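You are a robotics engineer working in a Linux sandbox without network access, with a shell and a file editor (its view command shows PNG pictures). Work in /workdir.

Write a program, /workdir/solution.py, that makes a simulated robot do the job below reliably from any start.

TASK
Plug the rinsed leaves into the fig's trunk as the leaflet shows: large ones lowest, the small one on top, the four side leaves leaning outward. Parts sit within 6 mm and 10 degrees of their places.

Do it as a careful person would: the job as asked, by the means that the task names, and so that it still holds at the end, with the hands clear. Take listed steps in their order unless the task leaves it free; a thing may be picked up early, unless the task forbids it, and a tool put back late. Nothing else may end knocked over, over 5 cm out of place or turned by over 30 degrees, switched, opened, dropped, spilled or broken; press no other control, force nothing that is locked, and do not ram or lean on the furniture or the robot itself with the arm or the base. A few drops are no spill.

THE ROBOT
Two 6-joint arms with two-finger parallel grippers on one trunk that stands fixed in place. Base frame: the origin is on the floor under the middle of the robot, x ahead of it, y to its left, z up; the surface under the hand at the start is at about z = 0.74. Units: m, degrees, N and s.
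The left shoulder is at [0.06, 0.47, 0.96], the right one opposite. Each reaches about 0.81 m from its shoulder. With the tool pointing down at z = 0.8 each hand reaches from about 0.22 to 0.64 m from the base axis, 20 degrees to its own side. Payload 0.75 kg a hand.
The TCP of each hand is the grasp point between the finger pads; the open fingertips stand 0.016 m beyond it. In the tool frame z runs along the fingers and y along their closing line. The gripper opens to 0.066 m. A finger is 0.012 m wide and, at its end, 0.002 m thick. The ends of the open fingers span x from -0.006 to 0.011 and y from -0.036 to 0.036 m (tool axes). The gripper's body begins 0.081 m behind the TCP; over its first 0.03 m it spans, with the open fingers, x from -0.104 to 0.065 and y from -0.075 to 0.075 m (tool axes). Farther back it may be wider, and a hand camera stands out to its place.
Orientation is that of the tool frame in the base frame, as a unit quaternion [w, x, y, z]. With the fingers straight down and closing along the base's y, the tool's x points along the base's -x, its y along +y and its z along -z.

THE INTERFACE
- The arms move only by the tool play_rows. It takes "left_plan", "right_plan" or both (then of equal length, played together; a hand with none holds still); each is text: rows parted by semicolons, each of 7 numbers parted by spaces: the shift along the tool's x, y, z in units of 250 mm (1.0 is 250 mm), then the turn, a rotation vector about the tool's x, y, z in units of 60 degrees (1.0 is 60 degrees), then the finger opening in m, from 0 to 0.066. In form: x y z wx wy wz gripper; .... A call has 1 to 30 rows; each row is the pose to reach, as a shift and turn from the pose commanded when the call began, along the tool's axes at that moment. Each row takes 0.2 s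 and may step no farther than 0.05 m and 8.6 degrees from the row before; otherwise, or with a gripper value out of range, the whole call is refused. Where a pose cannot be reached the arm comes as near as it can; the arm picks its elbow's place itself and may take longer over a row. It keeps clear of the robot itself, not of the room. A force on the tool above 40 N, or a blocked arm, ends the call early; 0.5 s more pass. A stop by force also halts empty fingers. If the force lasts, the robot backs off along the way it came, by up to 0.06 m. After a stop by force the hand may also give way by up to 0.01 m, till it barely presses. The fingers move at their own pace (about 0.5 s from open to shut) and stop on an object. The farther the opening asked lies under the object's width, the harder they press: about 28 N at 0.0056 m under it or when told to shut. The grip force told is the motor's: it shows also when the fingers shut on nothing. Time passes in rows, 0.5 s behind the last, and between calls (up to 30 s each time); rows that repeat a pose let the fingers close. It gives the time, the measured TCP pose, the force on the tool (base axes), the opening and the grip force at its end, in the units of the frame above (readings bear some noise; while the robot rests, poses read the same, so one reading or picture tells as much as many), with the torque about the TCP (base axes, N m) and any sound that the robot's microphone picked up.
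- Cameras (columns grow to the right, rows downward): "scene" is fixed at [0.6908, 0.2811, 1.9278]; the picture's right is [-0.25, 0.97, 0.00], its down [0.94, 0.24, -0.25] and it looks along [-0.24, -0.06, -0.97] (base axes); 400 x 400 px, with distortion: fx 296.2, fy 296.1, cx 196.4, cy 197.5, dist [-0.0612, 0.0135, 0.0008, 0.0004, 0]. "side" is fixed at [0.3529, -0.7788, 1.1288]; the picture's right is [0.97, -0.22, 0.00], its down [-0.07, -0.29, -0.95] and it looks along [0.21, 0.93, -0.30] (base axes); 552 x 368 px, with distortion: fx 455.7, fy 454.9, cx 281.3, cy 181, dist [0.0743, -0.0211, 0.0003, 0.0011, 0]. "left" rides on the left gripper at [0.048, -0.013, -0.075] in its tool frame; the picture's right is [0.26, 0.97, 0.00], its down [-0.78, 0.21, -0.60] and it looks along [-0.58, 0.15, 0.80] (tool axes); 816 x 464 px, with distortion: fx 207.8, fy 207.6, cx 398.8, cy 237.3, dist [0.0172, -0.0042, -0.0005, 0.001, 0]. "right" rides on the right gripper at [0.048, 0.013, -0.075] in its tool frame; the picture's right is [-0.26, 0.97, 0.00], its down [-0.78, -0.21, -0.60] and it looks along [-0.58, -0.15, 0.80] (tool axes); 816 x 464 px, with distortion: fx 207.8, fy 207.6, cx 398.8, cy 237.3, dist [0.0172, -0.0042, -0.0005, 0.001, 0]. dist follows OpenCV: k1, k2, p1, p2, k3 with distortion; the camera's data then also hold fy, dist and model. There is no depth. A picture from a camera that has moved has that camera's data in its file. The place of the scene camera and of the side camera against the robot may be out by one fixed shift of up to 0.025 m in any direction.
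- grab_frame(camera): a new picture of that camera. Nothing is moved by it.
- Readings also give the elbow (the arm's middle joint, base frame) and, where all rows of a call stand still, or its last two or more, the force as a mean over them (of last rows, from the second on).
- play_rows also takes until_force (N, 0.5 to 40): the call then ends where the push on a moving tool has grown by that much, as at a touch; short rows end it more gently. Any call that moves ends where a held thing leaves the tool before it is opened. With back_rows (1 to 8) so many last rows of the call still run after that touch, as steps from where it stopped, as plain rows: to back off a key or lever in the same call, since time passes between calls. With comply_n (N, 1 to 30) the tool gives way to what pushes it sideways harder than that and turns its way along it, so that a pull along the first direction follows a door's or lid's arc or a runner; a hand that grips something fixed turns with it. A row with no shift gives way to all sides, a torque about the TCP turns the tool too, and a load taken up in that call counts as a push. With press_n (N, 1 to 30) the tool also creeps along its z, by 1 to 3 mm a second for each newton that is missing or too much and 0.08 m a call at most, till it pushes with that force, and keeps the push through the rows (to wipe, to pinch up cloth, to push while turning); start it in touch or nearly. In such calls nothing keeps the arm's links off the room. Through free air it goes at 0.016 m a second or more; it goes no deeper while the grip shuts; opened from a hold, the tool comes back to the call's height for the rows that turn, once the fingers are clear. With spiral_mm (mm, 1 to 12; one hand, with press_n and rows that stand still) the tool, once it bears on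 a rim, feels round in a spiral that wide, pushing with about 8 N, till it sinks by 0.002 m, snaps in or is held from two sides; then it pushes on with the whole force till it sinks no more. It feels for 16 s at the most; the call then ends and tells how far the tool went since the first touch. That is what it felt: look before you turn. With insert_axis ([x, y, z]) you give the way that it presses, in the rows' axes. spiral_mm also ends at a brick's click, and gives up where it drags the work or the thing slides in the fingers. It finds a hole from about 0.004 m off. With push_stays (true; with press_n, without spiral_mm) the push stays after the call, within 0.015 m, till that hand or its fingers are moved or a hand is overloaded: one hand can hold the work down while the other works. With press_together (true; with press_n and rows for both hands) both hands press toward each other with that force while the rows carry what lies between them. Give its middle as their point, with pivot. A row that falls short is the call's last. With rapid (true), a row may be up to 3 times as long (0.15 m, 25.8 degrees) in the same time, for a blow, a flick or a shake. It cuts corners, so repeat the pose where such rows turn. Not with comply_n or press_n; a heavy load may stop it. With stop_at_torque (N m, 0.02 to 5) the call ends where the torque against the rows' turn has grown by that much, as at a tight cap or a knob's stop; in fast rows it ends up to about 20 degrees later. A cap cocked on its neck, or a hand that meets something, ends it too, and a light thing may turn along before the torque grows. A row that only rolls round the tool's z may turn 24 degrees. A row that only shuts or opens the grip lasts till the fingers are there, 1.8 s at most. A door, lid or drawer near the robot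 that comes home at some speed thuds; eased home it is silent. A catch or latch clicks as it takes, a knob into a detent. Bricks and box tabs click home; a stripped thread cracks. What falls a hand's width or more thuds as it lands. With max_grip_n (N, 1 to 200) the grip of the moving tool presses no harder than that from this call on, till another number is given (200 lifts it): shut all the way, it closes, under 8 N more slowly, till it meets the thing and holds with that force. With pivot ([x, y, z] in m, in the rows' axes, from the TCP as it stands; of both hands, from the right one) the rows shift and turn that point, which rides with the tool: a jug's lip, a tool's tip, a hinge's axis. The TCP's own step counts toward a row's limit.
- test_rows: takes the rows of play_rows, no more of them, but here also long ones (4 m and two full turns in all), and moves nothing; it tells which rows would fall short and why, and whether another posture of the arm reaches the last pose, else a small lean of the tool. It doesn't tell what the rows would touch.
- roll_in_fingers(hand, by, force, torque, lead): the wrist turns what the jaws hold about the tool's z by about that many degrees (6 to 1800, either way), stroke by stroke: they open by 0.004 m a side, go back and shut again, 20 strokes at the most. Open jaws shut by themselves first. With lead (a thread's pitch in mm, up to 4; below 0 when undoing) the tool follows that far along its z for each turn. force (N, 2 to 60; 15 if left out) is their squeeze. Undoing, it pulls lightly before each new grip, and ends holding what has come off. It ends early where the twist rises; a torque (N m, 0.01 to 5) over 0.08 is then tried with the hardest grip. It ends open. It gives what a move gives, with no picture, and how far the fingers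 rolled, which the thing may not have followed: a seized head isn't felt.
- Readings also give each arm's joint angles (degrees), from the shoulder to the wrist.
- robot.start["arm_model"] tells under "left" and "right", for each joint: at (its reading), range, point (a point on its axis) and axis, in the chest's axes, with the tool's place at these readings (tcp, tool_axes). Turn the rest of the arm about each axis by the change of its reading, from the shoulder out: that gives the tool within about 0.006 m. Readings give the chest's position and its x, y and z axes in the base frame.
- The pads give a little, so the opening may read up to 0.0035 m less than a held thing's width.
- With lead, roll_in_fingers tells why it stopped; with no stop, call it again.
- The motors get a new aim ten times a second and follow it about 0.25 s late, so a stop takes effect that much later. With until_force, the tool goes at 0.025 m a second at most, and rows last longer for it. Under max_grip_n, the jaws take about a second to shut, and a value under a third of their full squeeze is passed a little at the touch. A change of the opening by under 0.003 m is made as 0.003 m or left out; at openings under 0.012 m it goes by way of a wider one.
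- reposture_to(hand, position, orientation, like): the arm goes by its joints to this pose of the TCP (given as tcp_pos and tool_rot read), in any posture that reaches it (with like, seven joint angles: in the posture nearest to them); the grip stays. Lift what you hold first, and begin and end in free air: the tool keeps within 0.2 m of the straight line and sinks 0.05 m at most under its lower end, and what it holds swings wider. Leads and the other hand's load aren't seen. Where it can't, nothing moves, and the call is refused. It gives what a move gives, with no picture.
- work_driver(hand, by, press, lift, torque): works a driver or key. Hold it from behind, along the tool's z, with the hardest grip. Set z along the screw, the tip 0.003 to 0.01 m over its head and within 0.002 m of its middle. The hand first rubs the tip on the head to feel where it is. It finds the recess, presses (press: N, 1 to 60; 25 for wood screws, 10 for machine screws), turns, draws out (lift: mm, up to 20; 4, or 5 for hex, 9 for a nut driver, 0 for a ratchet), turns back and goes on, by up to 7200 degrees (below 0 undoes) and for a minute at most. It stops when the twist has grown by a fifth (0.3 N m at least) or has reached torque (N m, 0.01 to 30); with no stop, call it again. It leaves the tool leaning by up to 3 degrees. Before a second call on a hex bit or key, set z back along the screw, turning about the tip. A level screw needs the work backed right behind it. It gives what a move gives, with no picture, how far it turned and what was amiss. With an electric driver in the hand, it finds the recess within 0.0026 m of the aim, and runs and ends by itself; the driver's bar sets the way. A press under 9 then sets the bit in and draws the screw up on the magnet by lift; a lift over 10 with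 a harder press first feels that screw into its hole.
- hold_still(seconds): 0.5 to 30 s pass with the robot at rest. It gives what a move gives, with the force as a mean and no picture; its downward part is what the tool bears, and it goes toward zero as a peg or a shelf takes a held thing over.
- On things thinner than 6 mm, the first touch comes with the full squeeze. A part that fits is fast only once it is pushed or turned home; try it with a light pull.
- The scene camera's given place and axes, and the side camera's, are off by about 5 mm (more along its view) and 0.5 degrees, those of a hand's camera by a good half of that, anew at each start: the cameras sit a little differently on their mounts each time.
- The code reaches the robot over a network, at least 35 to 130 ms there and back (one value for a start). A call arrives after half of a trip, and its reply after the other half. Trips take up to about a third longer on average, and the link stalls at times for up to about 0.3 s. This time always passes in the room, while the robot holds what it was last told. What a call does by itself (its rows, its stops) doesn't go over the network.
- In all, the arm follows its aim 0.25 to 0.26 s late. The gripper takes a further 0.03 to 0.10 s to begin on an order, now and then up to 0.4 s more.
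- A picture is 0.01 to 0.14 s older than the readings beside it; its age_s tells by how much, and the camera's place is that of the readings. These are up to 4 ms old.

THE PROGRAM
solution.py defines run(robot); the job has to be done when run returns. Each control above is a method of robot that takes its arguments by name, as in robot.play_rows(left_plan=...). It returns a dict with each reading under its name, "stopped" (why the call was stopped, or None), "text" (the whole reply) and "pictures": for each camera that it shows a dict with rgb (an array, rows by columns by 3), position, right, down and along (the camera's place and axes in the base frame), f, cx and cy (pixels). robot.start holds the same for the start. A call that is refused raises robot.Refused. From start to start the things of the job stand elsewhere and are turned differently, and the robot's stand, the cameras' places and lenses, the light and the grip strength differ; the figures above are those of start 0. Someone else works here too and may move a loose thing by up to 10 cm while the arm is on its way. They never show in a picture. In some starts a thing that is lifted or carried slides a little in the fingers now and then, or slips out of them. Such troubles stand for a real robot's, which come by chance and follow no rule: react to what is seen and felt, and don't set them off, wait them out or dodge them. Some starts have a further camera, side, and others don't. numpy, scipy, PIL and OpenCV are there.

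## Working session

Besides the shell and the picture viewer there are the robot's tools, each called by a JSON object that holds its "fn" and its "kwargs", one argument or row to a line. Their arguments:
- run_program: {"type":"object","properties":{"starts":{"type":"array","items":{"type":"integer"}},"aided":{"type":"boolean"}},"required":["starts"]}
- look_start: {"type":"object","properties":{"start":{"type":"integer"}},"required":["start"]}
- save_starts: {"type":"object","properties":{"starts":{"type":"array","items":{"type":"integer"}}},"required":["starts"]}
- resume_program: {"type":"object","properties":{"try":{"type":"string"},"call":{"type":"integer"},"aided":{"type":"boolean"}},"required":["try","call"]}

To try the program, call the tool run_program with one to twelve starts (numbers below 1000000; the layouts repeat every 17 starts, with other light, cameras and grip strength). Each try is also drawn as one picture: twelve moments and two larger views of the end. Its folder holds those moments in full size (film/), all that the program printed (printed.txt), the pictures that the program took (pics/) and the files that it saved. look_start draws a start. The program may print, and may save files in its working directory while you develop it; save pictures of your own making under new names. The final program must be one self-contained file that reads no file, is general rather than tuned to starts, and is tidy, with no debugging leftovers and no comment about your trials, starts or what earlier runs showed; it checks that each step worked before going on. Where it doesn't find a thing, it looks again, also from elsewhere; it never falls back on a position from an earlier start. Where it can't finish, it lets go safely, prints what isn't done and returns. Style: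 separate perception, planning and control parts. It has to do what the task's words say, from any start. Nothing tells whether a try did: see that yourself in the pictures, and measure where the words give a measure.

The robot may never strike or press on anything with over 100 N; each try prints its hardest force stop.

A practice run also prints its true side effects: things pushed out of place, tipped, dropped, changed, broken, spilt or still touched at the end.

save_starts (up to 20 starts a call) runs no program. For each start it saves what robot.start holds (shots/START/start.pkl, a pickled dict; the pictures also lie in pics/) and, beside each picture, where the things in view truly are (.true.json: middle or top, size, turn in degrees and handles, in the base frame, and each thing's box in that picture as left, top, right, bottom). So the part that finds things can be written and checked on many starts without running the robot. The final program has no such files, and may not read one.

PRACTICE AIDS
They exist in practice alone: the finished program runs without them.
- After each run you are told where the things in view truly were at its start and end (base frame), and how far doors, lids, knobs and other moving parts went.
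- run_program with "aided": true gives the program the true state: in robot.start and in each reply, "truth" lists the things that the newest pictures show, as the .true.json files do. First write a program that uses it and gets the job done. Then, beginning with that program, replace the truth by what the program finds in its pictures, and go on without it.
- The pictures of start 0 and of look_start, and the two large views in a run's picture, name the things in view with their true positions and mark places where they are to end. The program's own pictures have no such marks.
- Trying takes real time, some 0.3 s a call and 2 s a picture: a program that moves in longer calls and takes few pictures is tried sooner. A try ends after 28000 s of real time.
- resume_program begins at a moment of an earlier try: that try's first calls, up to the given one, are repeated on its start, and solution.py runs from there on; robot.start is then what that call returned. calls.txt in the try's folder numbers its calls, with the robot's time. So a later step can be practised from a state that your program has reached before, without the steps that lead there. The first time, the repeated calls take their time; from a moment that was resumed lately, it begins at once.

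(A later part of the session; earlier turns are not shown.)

```bash
cd /workdir && cat src/e_plan.py src/f_arm.py
```

```text
# ==================================================================== planning

NARROW, AJAR, WIDE = 16 * MM, 26 * MM, 58 * MM  # openings of the fingers


def other_hand(name):
    return HANDS[1 - HANDS.index(name)]


def grip(azimuth, pitch, height, roll=0):
    """The tool's pose in the frame of a leaf that it holds at this height; in degrees and millimetres."""
    axes = pointing(azimuth * DEG, pitch * DEG, roll * DEG)
    return pose(UP * height * MM - axes @ PAD, axes)


def backed(T, way):
    return T @ pose(-UP * way)


def raised(T, way):
    return pose(UP * way) @ T


def blade_of(size):
    cloud = leaf_shape(size).cloud
    return cloud[cloud[:, 2] > STEM + 2 * MM]


DRAWING_GRIPS = [(1 - abs(azimuth) / 300 - abs(pitch - 25) / 100, grip(azimuth, pitch, 14.5))
                 for azimuth in range(-60, 61, 10) for pitch in (20, 25, 32, 40)]
PEG_GRIPS = [[grip(azimuth, -90, height) for azimuth in range(0, 360, 90)] for height in (-12, -15.5)]  # deep, shallow
PLUGGING_GRIPS = [grip(azimuth, pitch, height) for azimuth in np.arange(90, 271, 7.5)
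                  for pitch, height in ((0, 15), (8, 14), (16, 14), (45, 19))]
PICKING_GRIPS = {"stem": [grip(azimuth, pitch, 15, roll) for azimuth in range(0, 360, 15)
                          for pitch in (-15, 0, 20, 40, 55) for roll in (0, 180)],
                 "peg": [grip(azimuth, pitch, -11, roll) for azimuth in range(0, 360, 90)
                         for pitch in (-90, -65, -40, -15, 0, 20) for roll in (0, 180)]}
POT_GRIPS = [grip(azimuth, pitch, height) for pitch, height in ((30, 167), (20, 167), (40, 167), (10, 167), (55, 167), (-12, 161))
             for azimuth in range(0, 360, 90)]
POT_PUSHES = [backed(pose([-38 * MM, 0, height * MM], pointing(0, pitch * DEG, roll * DEG)), 16 * MM)
              for height in (32, 42) for pitch, roll in ((25, 0), (30, 0), (36, 0), (44, 0), (45, 180), (55, 180))]
STANDOFF = 70 * MM


@functools.cache
def surroundings(size):
    """The points of the plant around a socket, in the frame of its seat; the leaves that are in may droop and sway."""
    seat, clouds = SEATS[size][0], [pot_shape().cloud]
    for earlier in ("large",) if size == "large" else ("large", "medium"):
        clouds += [apply(T @ nudge(spread(0, sway)), leaf_shape(earlier).cloud) for T in SEATS[earlier] if T is not seat
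                   for sway in (0, [0, 4, 2], [0, 4, -2])]
    return apply(inv(seat), np.vstack(clouds))


def finger_room(size, G):
    """The room that a grip leaves the hand as it brings a leaf over its socket, lets go of it and draws back."""
    going = [inv(backed(G, way * MM)) for way in (0, 10, 25)]
    coming = [inv(backed(raised(G, PEG + rise * MM), way * MM)) for way, rise in ((0, -6), (0, 8), (25, 12), (60, 14))]
    shape = hand_shape(NARROW)
    return min(*(shape.distance(apply(T, surroundings(size))) for T in going + coming),
               *(shape.distance(apply(T, blade_of(size))) + 1.5 * MM for T in going))


@functools.cache
def plugging_grips(size):
    """The grips that suit a socket of this size, each with its merit."""
    rooms = np.array([finger_room(size, G) for G in PLUGGING_GRIPS])
    return [(merit, G) for merit, G in zip(rooms / rooms.max(), PLUGGING_GRIPS) if merit > 0.55]


class Room:
    """The free space for one arm, with what it holds, among all else that is known."""

    LEVERS = np.array([0.8, 0.8, 0.6, 0.3, 0.35, 0.17])  # about how far the hand or its load swings per radian

    def __init__(self, world, name, opening=None, without=(), extra=()):
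        self.hand, other = world.hands[name], world.hands[other_hand(name)]
        self.chain, self.limit = self.hand.parent.chain, world.limit
        loads = [leaf for leaf in world.riders(self.hand) if leaf not in without]
        self.shapes = [self.hand.shape if opening is None else hand_shape(opening)]
        self.shapes += [leaf.shape.moved(leaf.local) for leaf in loads]
        self.hull = np.vstack([shape.cloud[ConvexHull(shape.cloud).vertices] for shape in self.shapes])
        clouds = [apply(body.pose, body.shape.cloud) for body in world.things([self.hand, *loads, *without])]
        if other not in without:
            clouds += [corners(point, 25 * MM) for point in np.linspace(*other.links(other.parent.readings)[1:], 8)]
        self.cloud = np.vstack([np.zeros((1, 3)), *clouds, *extra])

    def clearance(self, q):
        """The least distance from the hand, its load and the forearm to anything else."""
        T, elbow, wrist = self.hand.links(q)
        x, y, z = apply(T, self.hull).T
        body = min(np.maximum(x - PLATE[0], z - PLATE[1]).min(), min(np.hypot(x, y).min(), length(wrist[:2]) - 35 * MM) - MAST)
        cloud, offsets, forearm = apply(inv(T), self.cloud), self.cloud[::3] - elbow, wrist - elbow
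        beside = offsets - np.clip(offsets @ forearm / (forearm @ forearm), 0, 1)[:, None] * forearm
        return min(z.min() - TABLE, self.limit - x.max(), body, length(beside).min() - 35 * MM,
                   *(shape.distance(cloud) for shape in self.shapes))

    def least(self, poses):
        return min(-1 if q is None else self.clearance(q) for q in map(self.hand.joints, poses))

    def route(self, start, goal):
        """Postures that lead from start to goal by straight moves of the joints; None if none are found."""
        ends = [(q, self.clearance(q)) for q in (start, goal)]

        def way(a, b):
            return np.abs(a - b) @ self.LEVERS

        def free_share(a, b):
            done = share = 0
            while share < 1:
                q = a + (b - a) * share
                spare = self.clearance(q) - min(22 * MM, *(room - 3 * MM + 0.04 * way(q, end) for end, room in ends))
                if spare < 0:
                    return done
                done, share = share, share + (spare + 12 * MM) / max(way(a, b), MM)
            return 1

        def grow(tree, via):
            for path in sorted(tree, key=lambda path: 0.1 * len(path) + way(path[-1], via))[:2]:
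                if (share := free_share(path[-1], via)) == 1:
                    tree.append(path + [via])
                    return tree[-1]
                if share * way(path[-1], via) > 50 * MM:
                    tree.append(path + [path[-1] + 0.7 * share * (via - path[-1])])
            return None

        def shortened(path):
            far = next((k for k in range(len(path) - 1, 1, -1) if free_share(path[0], path[k]) == 1), 1)
            return [path[far]] + (shortened(path[far:]) if far < len(path) - 1 else [])

        if free_share(start, goal) == 1:
            return [goal]
        trees = [[start]], [[goal]]
        for width in np.linspace(8, 50, 400) * DEG:
            near = start + (goal - start) * np.clip(RANDOM.uniform(-0.3, 1.3), 0, 1)
            via = near + width * (RANDOM.normal(size=6) * [0.6, 0.5, 0.5, 1, 1, 1] + [-0.2, -0.7, 0, 0, 0, 0])
            if self.chain.leeway(via) > 0 and self.clearance(via) > 22 * MM:
                out, back = (grow(tree, via) for tree in trees)
                if out and back:
                    return shortened(out + back[-2::-1])
        return None


def best_of(options, rough, fine, most=40):
    """The option with the highest fine merit, and that merit; the cheap rough merit must be an upper bound of it."""
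    best = -np.inf, None
    for bound, option in sorted(((rough(option), option) for option in options), key=lambda pair: -pair[0])[:most]:
        if bound <= max(best[0], 0):
            break
        best = max(best, (min(bound, fine(option)), option), key=lambda pair: pair[0])
    return best


def effort(world, name, T):
    """How far the joints of an arm are from the pose T; about 1 for a very long way."""
    hand = world.hands[name]
    q = hand.joints(T)
    return 1 if q is None else np.abs(q - hand.parent.readings) @ Room.LEVERS / 3


def rest_pose(name):
    side = 1 if name == "left" else -1
    return pose([0.27, 0.22 * side, 1.08], pointing(-90 * DEG * side, 10 * DEG))


def plugging_poses(T):
    """The hand's poses from afar, over the socket, and with the leaf seated."""
    return [backed(raised(T, PEG + 14 * MM), STANDOFF), raised(T, PEG + 5 * MM), T]


def plan_plugging(world, leaf, seats, pot, grips=None, away=None):
    """The merit of the best way to plug a leaf in, with its seat and grip; it ignores collisions if away is None."""
    hand = world.hands[leaf.hand]
    options = [(merit, seat, G) for seat in seats for merit, G in grips or plugging_grips(leaf.size)]
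    if away is None:
        return max((min(merit, hand.ease([pot @ seat @ G])) for merit, seat, G in options), default=-1), None
    room = Room(world, leaf.hand, NARROW, [world.pot, *world.hands.values(), *world.riders(world.pot), leaf, *away])
    return best_of(options, lambda o: min(o[0], hand.ease(plugging_poses(pot @ o[1] @ o[2]))),
                   lambda o: room.least(plugging_poses(pot @ o[1] @ o[2])) / (15 * MM))


def grip_merit(world, leaf, seat):
    """How well the grip that a hand has on a leaf serves for plugging it into this seat."""
    G = inv(leaf.local)
    return plan_plugging(world, leaf, [seat], world.pot.pose, [(finger_room(leaf.size, G) / (6 * MM), G)], [])[0]


def free_seats(world, size):
    return [seat for seat in SEATS[size] if all(gap(seat, leaf.local)[0] > 15 * MM for leaf in world.riders(world.pot))]


def plan_seats(world, leaves, pot, thorough=True):
    """Shares the free seats out among leaves of one size. Returns the least merit and a seat for each leaf."""
    seats = free_seats(world, leaves[0].size)
    gone = world.leaves[:world.leaves.index(leaves[0])]
    merits = [[plan_plugging(world, leaf, [seat], pot, away=gone + leaves[:k] if thorough else None)[0] for seat in seats]
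              for k, leaf in enumerate(leaves)]
    merit, order = max((min(row[k] for row, k in zip(merits, order)), order)
                       for order in itertools.permutations(range(len(seats)), len(leaves)))
    return merit, [seats[k] for k in order]


def workability(world, leaves, pot, thorough=True):
    """The least merit of plugging these leaves in, with the pot at this pose."""
    groups = itertools.groupby(leaves, lambda leaf: leaf.size)
    return min((plan_seats(world, list(group), pot, thorough)[0] for _, group in groups), default=1)


def pot_way_is_free(world, start, goal):
    others = [body for body in world.things([world.pot, *world.hands.values()]) if world.pot not in body.lineage()]
    cloud = np.vstack([apply(body.pose, body.shape.cloud[::4]) for body in others])[:, :2]
    gaps = [length(cloud - point).min() - POT_RADIUS for point in np.linspace(start[:2, 3], goal[:2, 3], 8)]
    return min(gaps) > min(15 * MM, gaps[0] - MM) and gaps[-1] > 15 * MM


def astray(T, home):
    """How far a thing stands from its home, and by how much it is turned."""
    return length((T - home)[:2, 3]), abs(wrap(heading(T) - heading(home)))


def pot_holds(world):
    """The ways in which a free hand can take the pot by its top socket: a merit, the hand's name and the grip."""
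    pot, hands, holds = world.pot, world.hands, []
    crown = apply(pot.pose, pot.shape.cloud[pot.shape.cloud[:, 2] < 150 * MM])
    for name in (name for name in HANDS if not world.riders(hands[name])):
        room = Room(world, name, AJAR, [pot, *hands.values()], [crown])
        for G in POT_GRIPS:
            poses = [backed(pot.pose @ G, way) for way in (STANDOFF, 30 * MM, 0)]
            if (ease := hands[name].ease(poses)) > 0 and (spare := room.least(poses)) > 2.5 * MM:
                holds.append((min(ease, 0.5 + spare / (20 * MM)), name, G))
    return holds


def plan_carrying(world, holds, goal):
    """The best of the holds for carrying the pot to the goal, with its merit."""
    pot, hands = world.pot, world.hands
    rooms = {name: Room(world, name, AJAR, [pot, *hands.values(), *world.riders(pot)]) for name in HANDS}

    def poses(G):
        way = [raised(between(pot.pose, goal, share) @ G, 25 * MM) for share in np.linspace(0, 1, 5)]
        return [pot.pose @ G, *way, goal @ G, backed(goal @ G, STANDOFF)]

    return best_of(holds, lambda o: min(o[0], hands[o[1]].ease(poses(o[2]))), lambda o: rooms[o[1]].least(poses(o[2])) / (10 * MM))


def plan_workplace(world, leaves, home, holds):
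    """A pose to carry the pot to, near its home, at which the arms reach the sockets of these leaves."""
    def rough(T):
        distance, turn = astray(T, home)
        reach = max((world.hands[name].ease([T @ G]) for _, name, G in holds), default=0)
        cost = (distance + 0.12 * turn) * (1 if leaves else 8)
        return np.exp(-cost) * min(reach, workability(world, leaves, T, False), 0.9 if leaves else 0.5)

    def fine(T):
        drawings = [plan_drawing(world, leaf, T)[0] for leaf in leaves[:2] if leaf.parent in world.blocks]
        return min(workability(world, leaves, T), plan_carrying(world, holds, T)[0], *drawings)

    offsets = RANDOM.uniform([-0.2, -0.13, -70 * DEG], [0, 0.15, 70 * DEG], (700, 3))
    offsets *= 1 if leaves else np.linspace(0, 0.8, len(offsets))[:, None]
    places = [upright(home[:3, 3] + [x, y, 0], heading(home) + turn) for x, y, turn in offsets]
    return best_of([T for T in places if pot_way_is_free(world, world.pot.pose, T)], rough, fine)


def plan_push(world, home):
    """A hand, its pose against the pot's wall, and a way to push that brings the pot nearer to its home; or None."""
    pot, hands = world.pot, world.hands
    rooms = {name: Room(world, name, WIDE, [pot, *hands.values()]) for name in HANDS}
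    ahead = {name: Room(world, name, WIDE, [pot, *hands.values(), *world.riders(pot)]) for name in HANDS}

    def poses(T, way):
        return [backed(T, STANDOFF), T, pose(way / 2) @ T, pose(way) @ T, backed(pose(way) @ T, STANDOFF)]

    def left(way):
        return max(astray(pose(way) @ pot.pose, home)[0], 20 * MM) / astray(pot.pose, home)[0]

    ways = [rot(UP * turn) @ (home - pot.pose)[:3, 3] * [1, 1, 0] * np.cos(turn) * share
            for turn in np.arange(-45, 46, 15) * DEG for share in (0.9, 0.7, 0.5)]
    options = [(name, upright(pot.pose[:3, 3], bearing(way)) @ G, way) for way in ways for name in HANDS for G in POT_PUSHES
               if length(way) > 15 * MM and pot_way_is_free(world, pot.pose, pose(way) @ pot.pose)]
    merit, option = best_of(options, lambda o: (1 - left(o[2])) * min(2 * hands[o[0]].ease(poses(*o[1:])), 1),
                            lambda o: min(rooms[o[0]].least(poses(*o[1:])[:2]), ahead[o[0]].least(poses(*o[1:]))) / (12 * MM), 300)
    return option if merit > 0.2 else None


def plan_drawing(world, leaf, pot, seats=()):
    """The grip to draw a leaf out of its block; one that also serves for plugging it into one of the seats is preferred."""
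    hand, T = world.hands[leaf.hand], leaf.pose
    wanted = [option for option in plugging_grips(leaf.size) if plan_plugging(world, leaf, seats, pot, [option])[0] > 0.7]
    room = Room(world, leaf.hand, NARROW, [leaf, world.pot, *world.hands.values()],
                [apply(T, blade_of(leaf.size)), apply(pot, world.pot.shape.cloud)])
    return best_of([(1.5 + merit, G) for merit, G in wanted] + DRAWING_GRIPS,
                   lambda o: o[0] * hand.ease([T @ o[1], backed(T @ o[1], STANDOFF), raised(T @ o[1], 40 * MM)]),
                   lambda o: o[0] * min(room.least([backed(T @ o[1], way) for way in (0, 30 * MM, STANDOFF)]) / (4 * MM), 1))


def plan_picking(world, leaf):
    """A hand and its grip to pick a leaf up, and the hand that can then get at the stem to plug it in."""
    T, hands = leaf.pose, world.hands
    rooms = {name: Room(world, name, NARROW + 4 * MM, [leaf, *hands.values()], [apply(T, blade_of(leaf.size))]) for name in HANDS}
    options = [(merit, name, backed(G, way), name if part == "stem" else other_hand(name)) for name in HANDS
               for part, grips in PICKING_GRIPS.items() for G in grips for merit, way in ((1, 0), (0.6, 3 * MM))]

    def poses(G):
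        return [backed(T @ G, STANDOFF), backed(T @ G, 30 * MM), T @ G, raised(T @ G, 50 * MM)]

    def liking(merit, name, G, plugger):
        return merit * (1 - 0.5 * abs((T @ G)[2, 1])) * (1 if plugger == leaf.hand else 0.3)

    return best_of(options, lambda o: liking(*o) * hands[o[1]].ease(poses(o[2])),
                   lambda o: liking(*o) * rooms[o[1]].least(poses(o[2])[:3]) / (6 * MM), len(options))


def plan_laying(world, leaf):
    """A pose of the hand in which its leaf lies on a free part of the table, or hangs as low over it as can be."""
    name = world.holder(leaf)
    room, rests = Room(world, name), lying_poses(leaf.size)
    options = [upright([x, y, TABLE + rise], yaw) @ rests[k % len(rests)] @ inv(leaf.local) for k, (x, y, rise, yaw)
               in enumerate(RANDOM.uniform([0.25, -0.3, 4 * MM, -np.pi], [0.4, 0.3, 40 * MM, np.pi], (1500, 4)))]
    return best_of(options, lambda T: room.hand.ease([T, raised(T, STANDOFF)]) * (1 + 10 * (TABLE - (T @ leaf.local)[2, 3])),
                   lambda T: room.least([T, raised(T, STANDOFF)]) / (3 * MM), 500)


def sharing(leaf, grips):
    """Those of the grips that leave room for the hand that holds the leaf."""
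    holder, taker = hand_shape(NARROW), hand_shape(NARROW + 4 * MM)
    return [G for G in grips if all(holder.distance(apply(leaf.local @ backed(G, way), taker.cloud)) > 2 * MM
                                    for way in (0, 30 * MM))]


def plan_meeting(world, leaf, giver, grips):
    """A pose of a leaf, over free table, at which the other hand can take it; with the best of its grips."""
    taker, held = other_hand(giver), inv(leaf.local)
    rooms = [Room(world, giver, without=[world.hands[taker]]), Room(world, taker, AJAR, [leaf, world.hands[giver]])]

    def poses(option):
        T, G = option
        return [[T @ held, backed(T @ held, STANDOFF)], [T @ G, backed(T @ G, STANDOFF)]]

    def rough(option):
        mine, yours = poses(option)
        if (ease := world.hands[giver].ease(mine)) < 0.5 or (ease := min(ease, world.hands[taker].ease(yours))) < 0.5:
            return 0
        return ease - 0.5 * (effort(world, giver, mine[0]) + effort(world, taker, yours[0])) - (option[0][2, 3] - 0.9)

    places = RANDOM.uniform([0.27, -0.08, 0.9], [0.36, 0.08, 1.1], (4000, 3))
    turns = Rotation.random(len(places), RANDOM).as_matrix()
    options = [(pose(p, R), G) for p, R, G in zip(places, turns, itertools.cycle(grips))]
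    return best_of(options, rough, lambda o: min(room.least(p) for room, p in zip(rooms, poses(o))) / (35 * MM), 150)


def plan_view(world, name, points, nearest, pitches=(10, 70), across=np.zeros(3)):
    """A pose of the hand from which its camera sees these points, if wanted across another line of sight."""
    hand, camera, centre = world.hands[name], world.cameras[name], points.mean(0)
    room = Room(world, name, WIDE)
    screens = world.scenery(np.eye(4), world.things([hand]))
    options = []
    for azimuth, pitch, roll, far in RANDOM.uniform([-180, pitches[0], -100, 0], [180, pitches[1], 100, 1], (1200, 4)):
        axes = pointing(azimuth * DEG, pitch * DEG, roll * DEG)
        sight = axes @ unit([-0.2, 0, 1])
        merit = 1 - 0.2 * far - 0.7 * abs(sight @ across)
        options.append((merit, pose(centre - sight * (nearest + 0.07 * far) - axes @ camera.local[:3, 3], axes)))

    def fine(option):
        if room.least([option[1]]) < 23 * MM:
            return 0
        eye = apply(option[1], camera.local[:3, 3])
        return option[0] * np.mean(screens.hits(eye, points).min(1) > length(points - eye) - 10 * MM)

    merit, option = best_of(options, lambda o: o[0] * hand.ease([o[1]]) - 0.3 * effort(world, name, o[1]), fine, 150)
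    return option[1] if merit > 0 else None


# ==================================================================== control: the arms

def tool_pose(reply, name):
    w, x, y, z = reply[name + "_tool_rot"]
    return pose(reply[name + "_tcp_pos"], Rotation.from_quat([x, y, z, w]).as_matrix())


class Arm:
    """Drives one arm along joint paths, aiming past each joint's goal by as much as weight and friction hold it back."""

    FRICTION = np.array([0.11, 0.74, 0.38, 0.15, 0.18, 0.2]) * DEG
    SAG = np.array([0, 2.2, 1.65, 4.6, 1.5, 0]) * DEG  # per metre of lever
    JITTER = np.array([0.1, 0.16, 0.17, 0.22, 0.19, 0.25]) * DEG

    def __init__(self, robot, name, world, arms):
        self.robot, self.name, self.world, self.arms = robot, name, world, arms
        self.hand, self.chain = world.hands[name], Chain(name)
        self.read(robot.start)
        self.aim, self.asked = self.q, self.opening
        self.leads = np.array([-self.FRICTION, self.FRICTION])

    def read(self, reply):
        self.q, self.opening = np.delete(reply[self.name + "_joint angles"], 2) * DEG, reply[self.name + "_width"]
        self.sharpen(tool_pose(reply, self.name), 0.04 * DEG)

    def sharpen(self, T, doubt):
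        """Corrects the joints' readings, which are off by about doubt, by a reading of the tool's pose."""
        weight = 1 / spread(0.1, 0.06)
        J, rest = self.chain.jacobian(self.q) * weight[:, None], step_of(inv(self.chain.tool(self.q)) @ T)
        self.q = self.q + np.linalg.solve(J.T @ J + np.eye(6) / doubt ** 2, J.T @ (rest * weight))
        self.world.note_arm(self.name, self.q, self.opening)

    def call(self, control, **arguments):
        """Calls one of the robot's controls, and reads both arms from its reply."""
        try:
            reply = getattr(self.robot, control)(**arguments)
        except self.robot.Refused as refusal:
            raise Trouble(f"the {self.name} arm refused a move: {refusal}") from None
        for arm in self.arms.values():
            arm.read(reply)
        return reply

    def play(self, aims, opening=None):
        """Plays one row for each aim of the joints."""
        self.asked = self.asked if opening is None else opening
        for first in range(0, len(aims), 30):
            batch, start = aims[first:first + 30], inv(self.chain.tool(self.aim))
            steps = [step_of(start @ self.chain.tool(q)) / spread(250, 60) for q in batch]
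            rows = ";".join(" ".join(f"{value:.6f}" for value in (*step, self.asked)) for step in steps)
            reply = self.call("play_rows", **{self.name + "_plan": rows})
            self.aim = batch[-1]
            if reply["stopped"] or "short" in reply["text"]:
                self.aim = self.q
                raise Trouble(f"the {self.name} arm was stopped: {reply['stopped'] or 'it fell short'}")

    def reposture(self, T):
        q = self.chain.joints(T)
        x, y, z, w = Rotation.from_matrix(T[:3, :3]).as_quat().tolist()
        self.call("reposture_to", hand=self.name, position=T[:3, 3].tolist(), orientation=[w, x, y, z],
                  like=np.insert(q / DEG, 2, 0).tolist())
        self.aim = q

    def sag(self, q):
        T, axes, points = self.chain.links(q)
        return self.SAG * np.cross(axes, backed(T, 0.1)[:3, 3] - points)[:, 2]

    def follow(self, path, pace, opening=None, free=True):
        """Moves through postures by at most pace a row. A move through free air refines the friction estimates."""
        start, last, way, aims = self.q, self.q, np.zeros(6), [self.aim]
        for q in path:
            way = np.where(np.abs(q - last) > 0.03 * DEG, np.sign(q - last), way)
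            lead = self.leads.mean(0) + way * (self.leads[1] - self.leads[0]) / 2
            first, goal = last + lead + self.sag(last), q + lead + self.sag(q)
            aims += self.rows(aims[-1], first, 30 * MM) + self.rows(first, goal, pace)
            last = q
        self.play(aims[1:] + aims[-1:] * 2, opening)
        if free:
            if np.greater(gap(self.chain.tool(last), self.chain.tool(self.q)), (18 * MM, 4 * DEG)).any():
                raise Trouble(f"the {self.name} arm is being held back")
            lag = np.clip(last - self.q, -0.6 * DEG, 0.6 * DEG) * (way != 0)
            usual = np.array([-self.FRICTION, self.FRICTION])
            self.leads = np.clip(self.leads + lag * np.where([way < 0, way > 0], 0.25, 0.15), usual - DEG, usual + DEG)

    def rows(self, start, goal, pace):
        """Aims from start to goal, so many that no row is longer than pace or turns by much."""
        samples = [self.chain.tool(q) for q in np.linspace(start, goal, 6)]
        shift, turn = 5 * np.max([gap(A, B) for A, B in zip(samples, samples[1:])], 0)
        count = int(np.ceil(max(shift / pace, turn / min(7.5 * DEG, pace / MM * 0.3 * DEG + DEG)) - 1e-3))
        return list(np.linspace(start, goal, count + 1)[1:])

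    def posture(self, T):
        if self.chain.leeway(q := self.hand.joints(T)) < -4 * DEG:
            raise Trouble(f"the {self.name} arm cannot reach that far")
        return q

    def glide(self, T, pace=10 * MM, opening=None, free=True):
        """Moves the hand along a straight line."""
        start = self.hand.pose
        count = int(max(np.divide(gap(start, T), (25 * MM, 8 * DEG)))) + 1
        path = [self.posture(between(start, T, (k + 1) / count)) for k in range(count)]
        if np.abs(np.diff([self.q, *path], axis=0)).max() > 60 * DEG:
            raise Trouble(f"the {self.name} wrist would have to turn over")
        self.follow(path, pace, opening, free)

    def settle(self, T, point, tolerance, tries=8):
        """Trims a point of the hand, and its axes, with as few joints as will do. Returns whether it had to."""
        for attempt in range(tries):
            now = self.hand.pose
            turn = np.kron(np.eye(2), now[:3, :3]) @ adjoint(pose(-point)) / tolerance[:, None]
            error = turn @ step_of(inv(now) @ T)
            if length(error) < 1:
                return attempt > 0
            J, options = turn @ self.chain.jacobian(self.q), []
            for moving in np.array(list(itertools.product((0, 1), repeat=6))[1:]):
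                change = np.linalg.solve((J * moving).T @ (J * moving) + np.eye(6) / (8 * DEG) ** 2, (J * moving).T @ error)
                rest = length(error - J @ change)
                options.append((max(rest, 0.8), rest ** 2 + np.sum((J * moving * self.JITTER) ** 2), tuple(change)))
            self.follow([self.q + min(options)[2]], 10 * MM)
        return True

    def dipped(self, q, point, way):
        """The posture q after the shoulder alone has lowered a point of the hand by this way."""
        arm = apply(self.hand.links(q)[0], point) - self.chain.shoulder
        return q + np.eye(6)[1] * way / (arm @ rot(UP * self.chain.sign * q[0]) @ AHEAD)

    def holds(self):
        return self.asked == 0 and 2.5 * MM < self.opening < 14 * MM

    def grip(self, opening):
        self.play([self.aim] * 4, opening)
```

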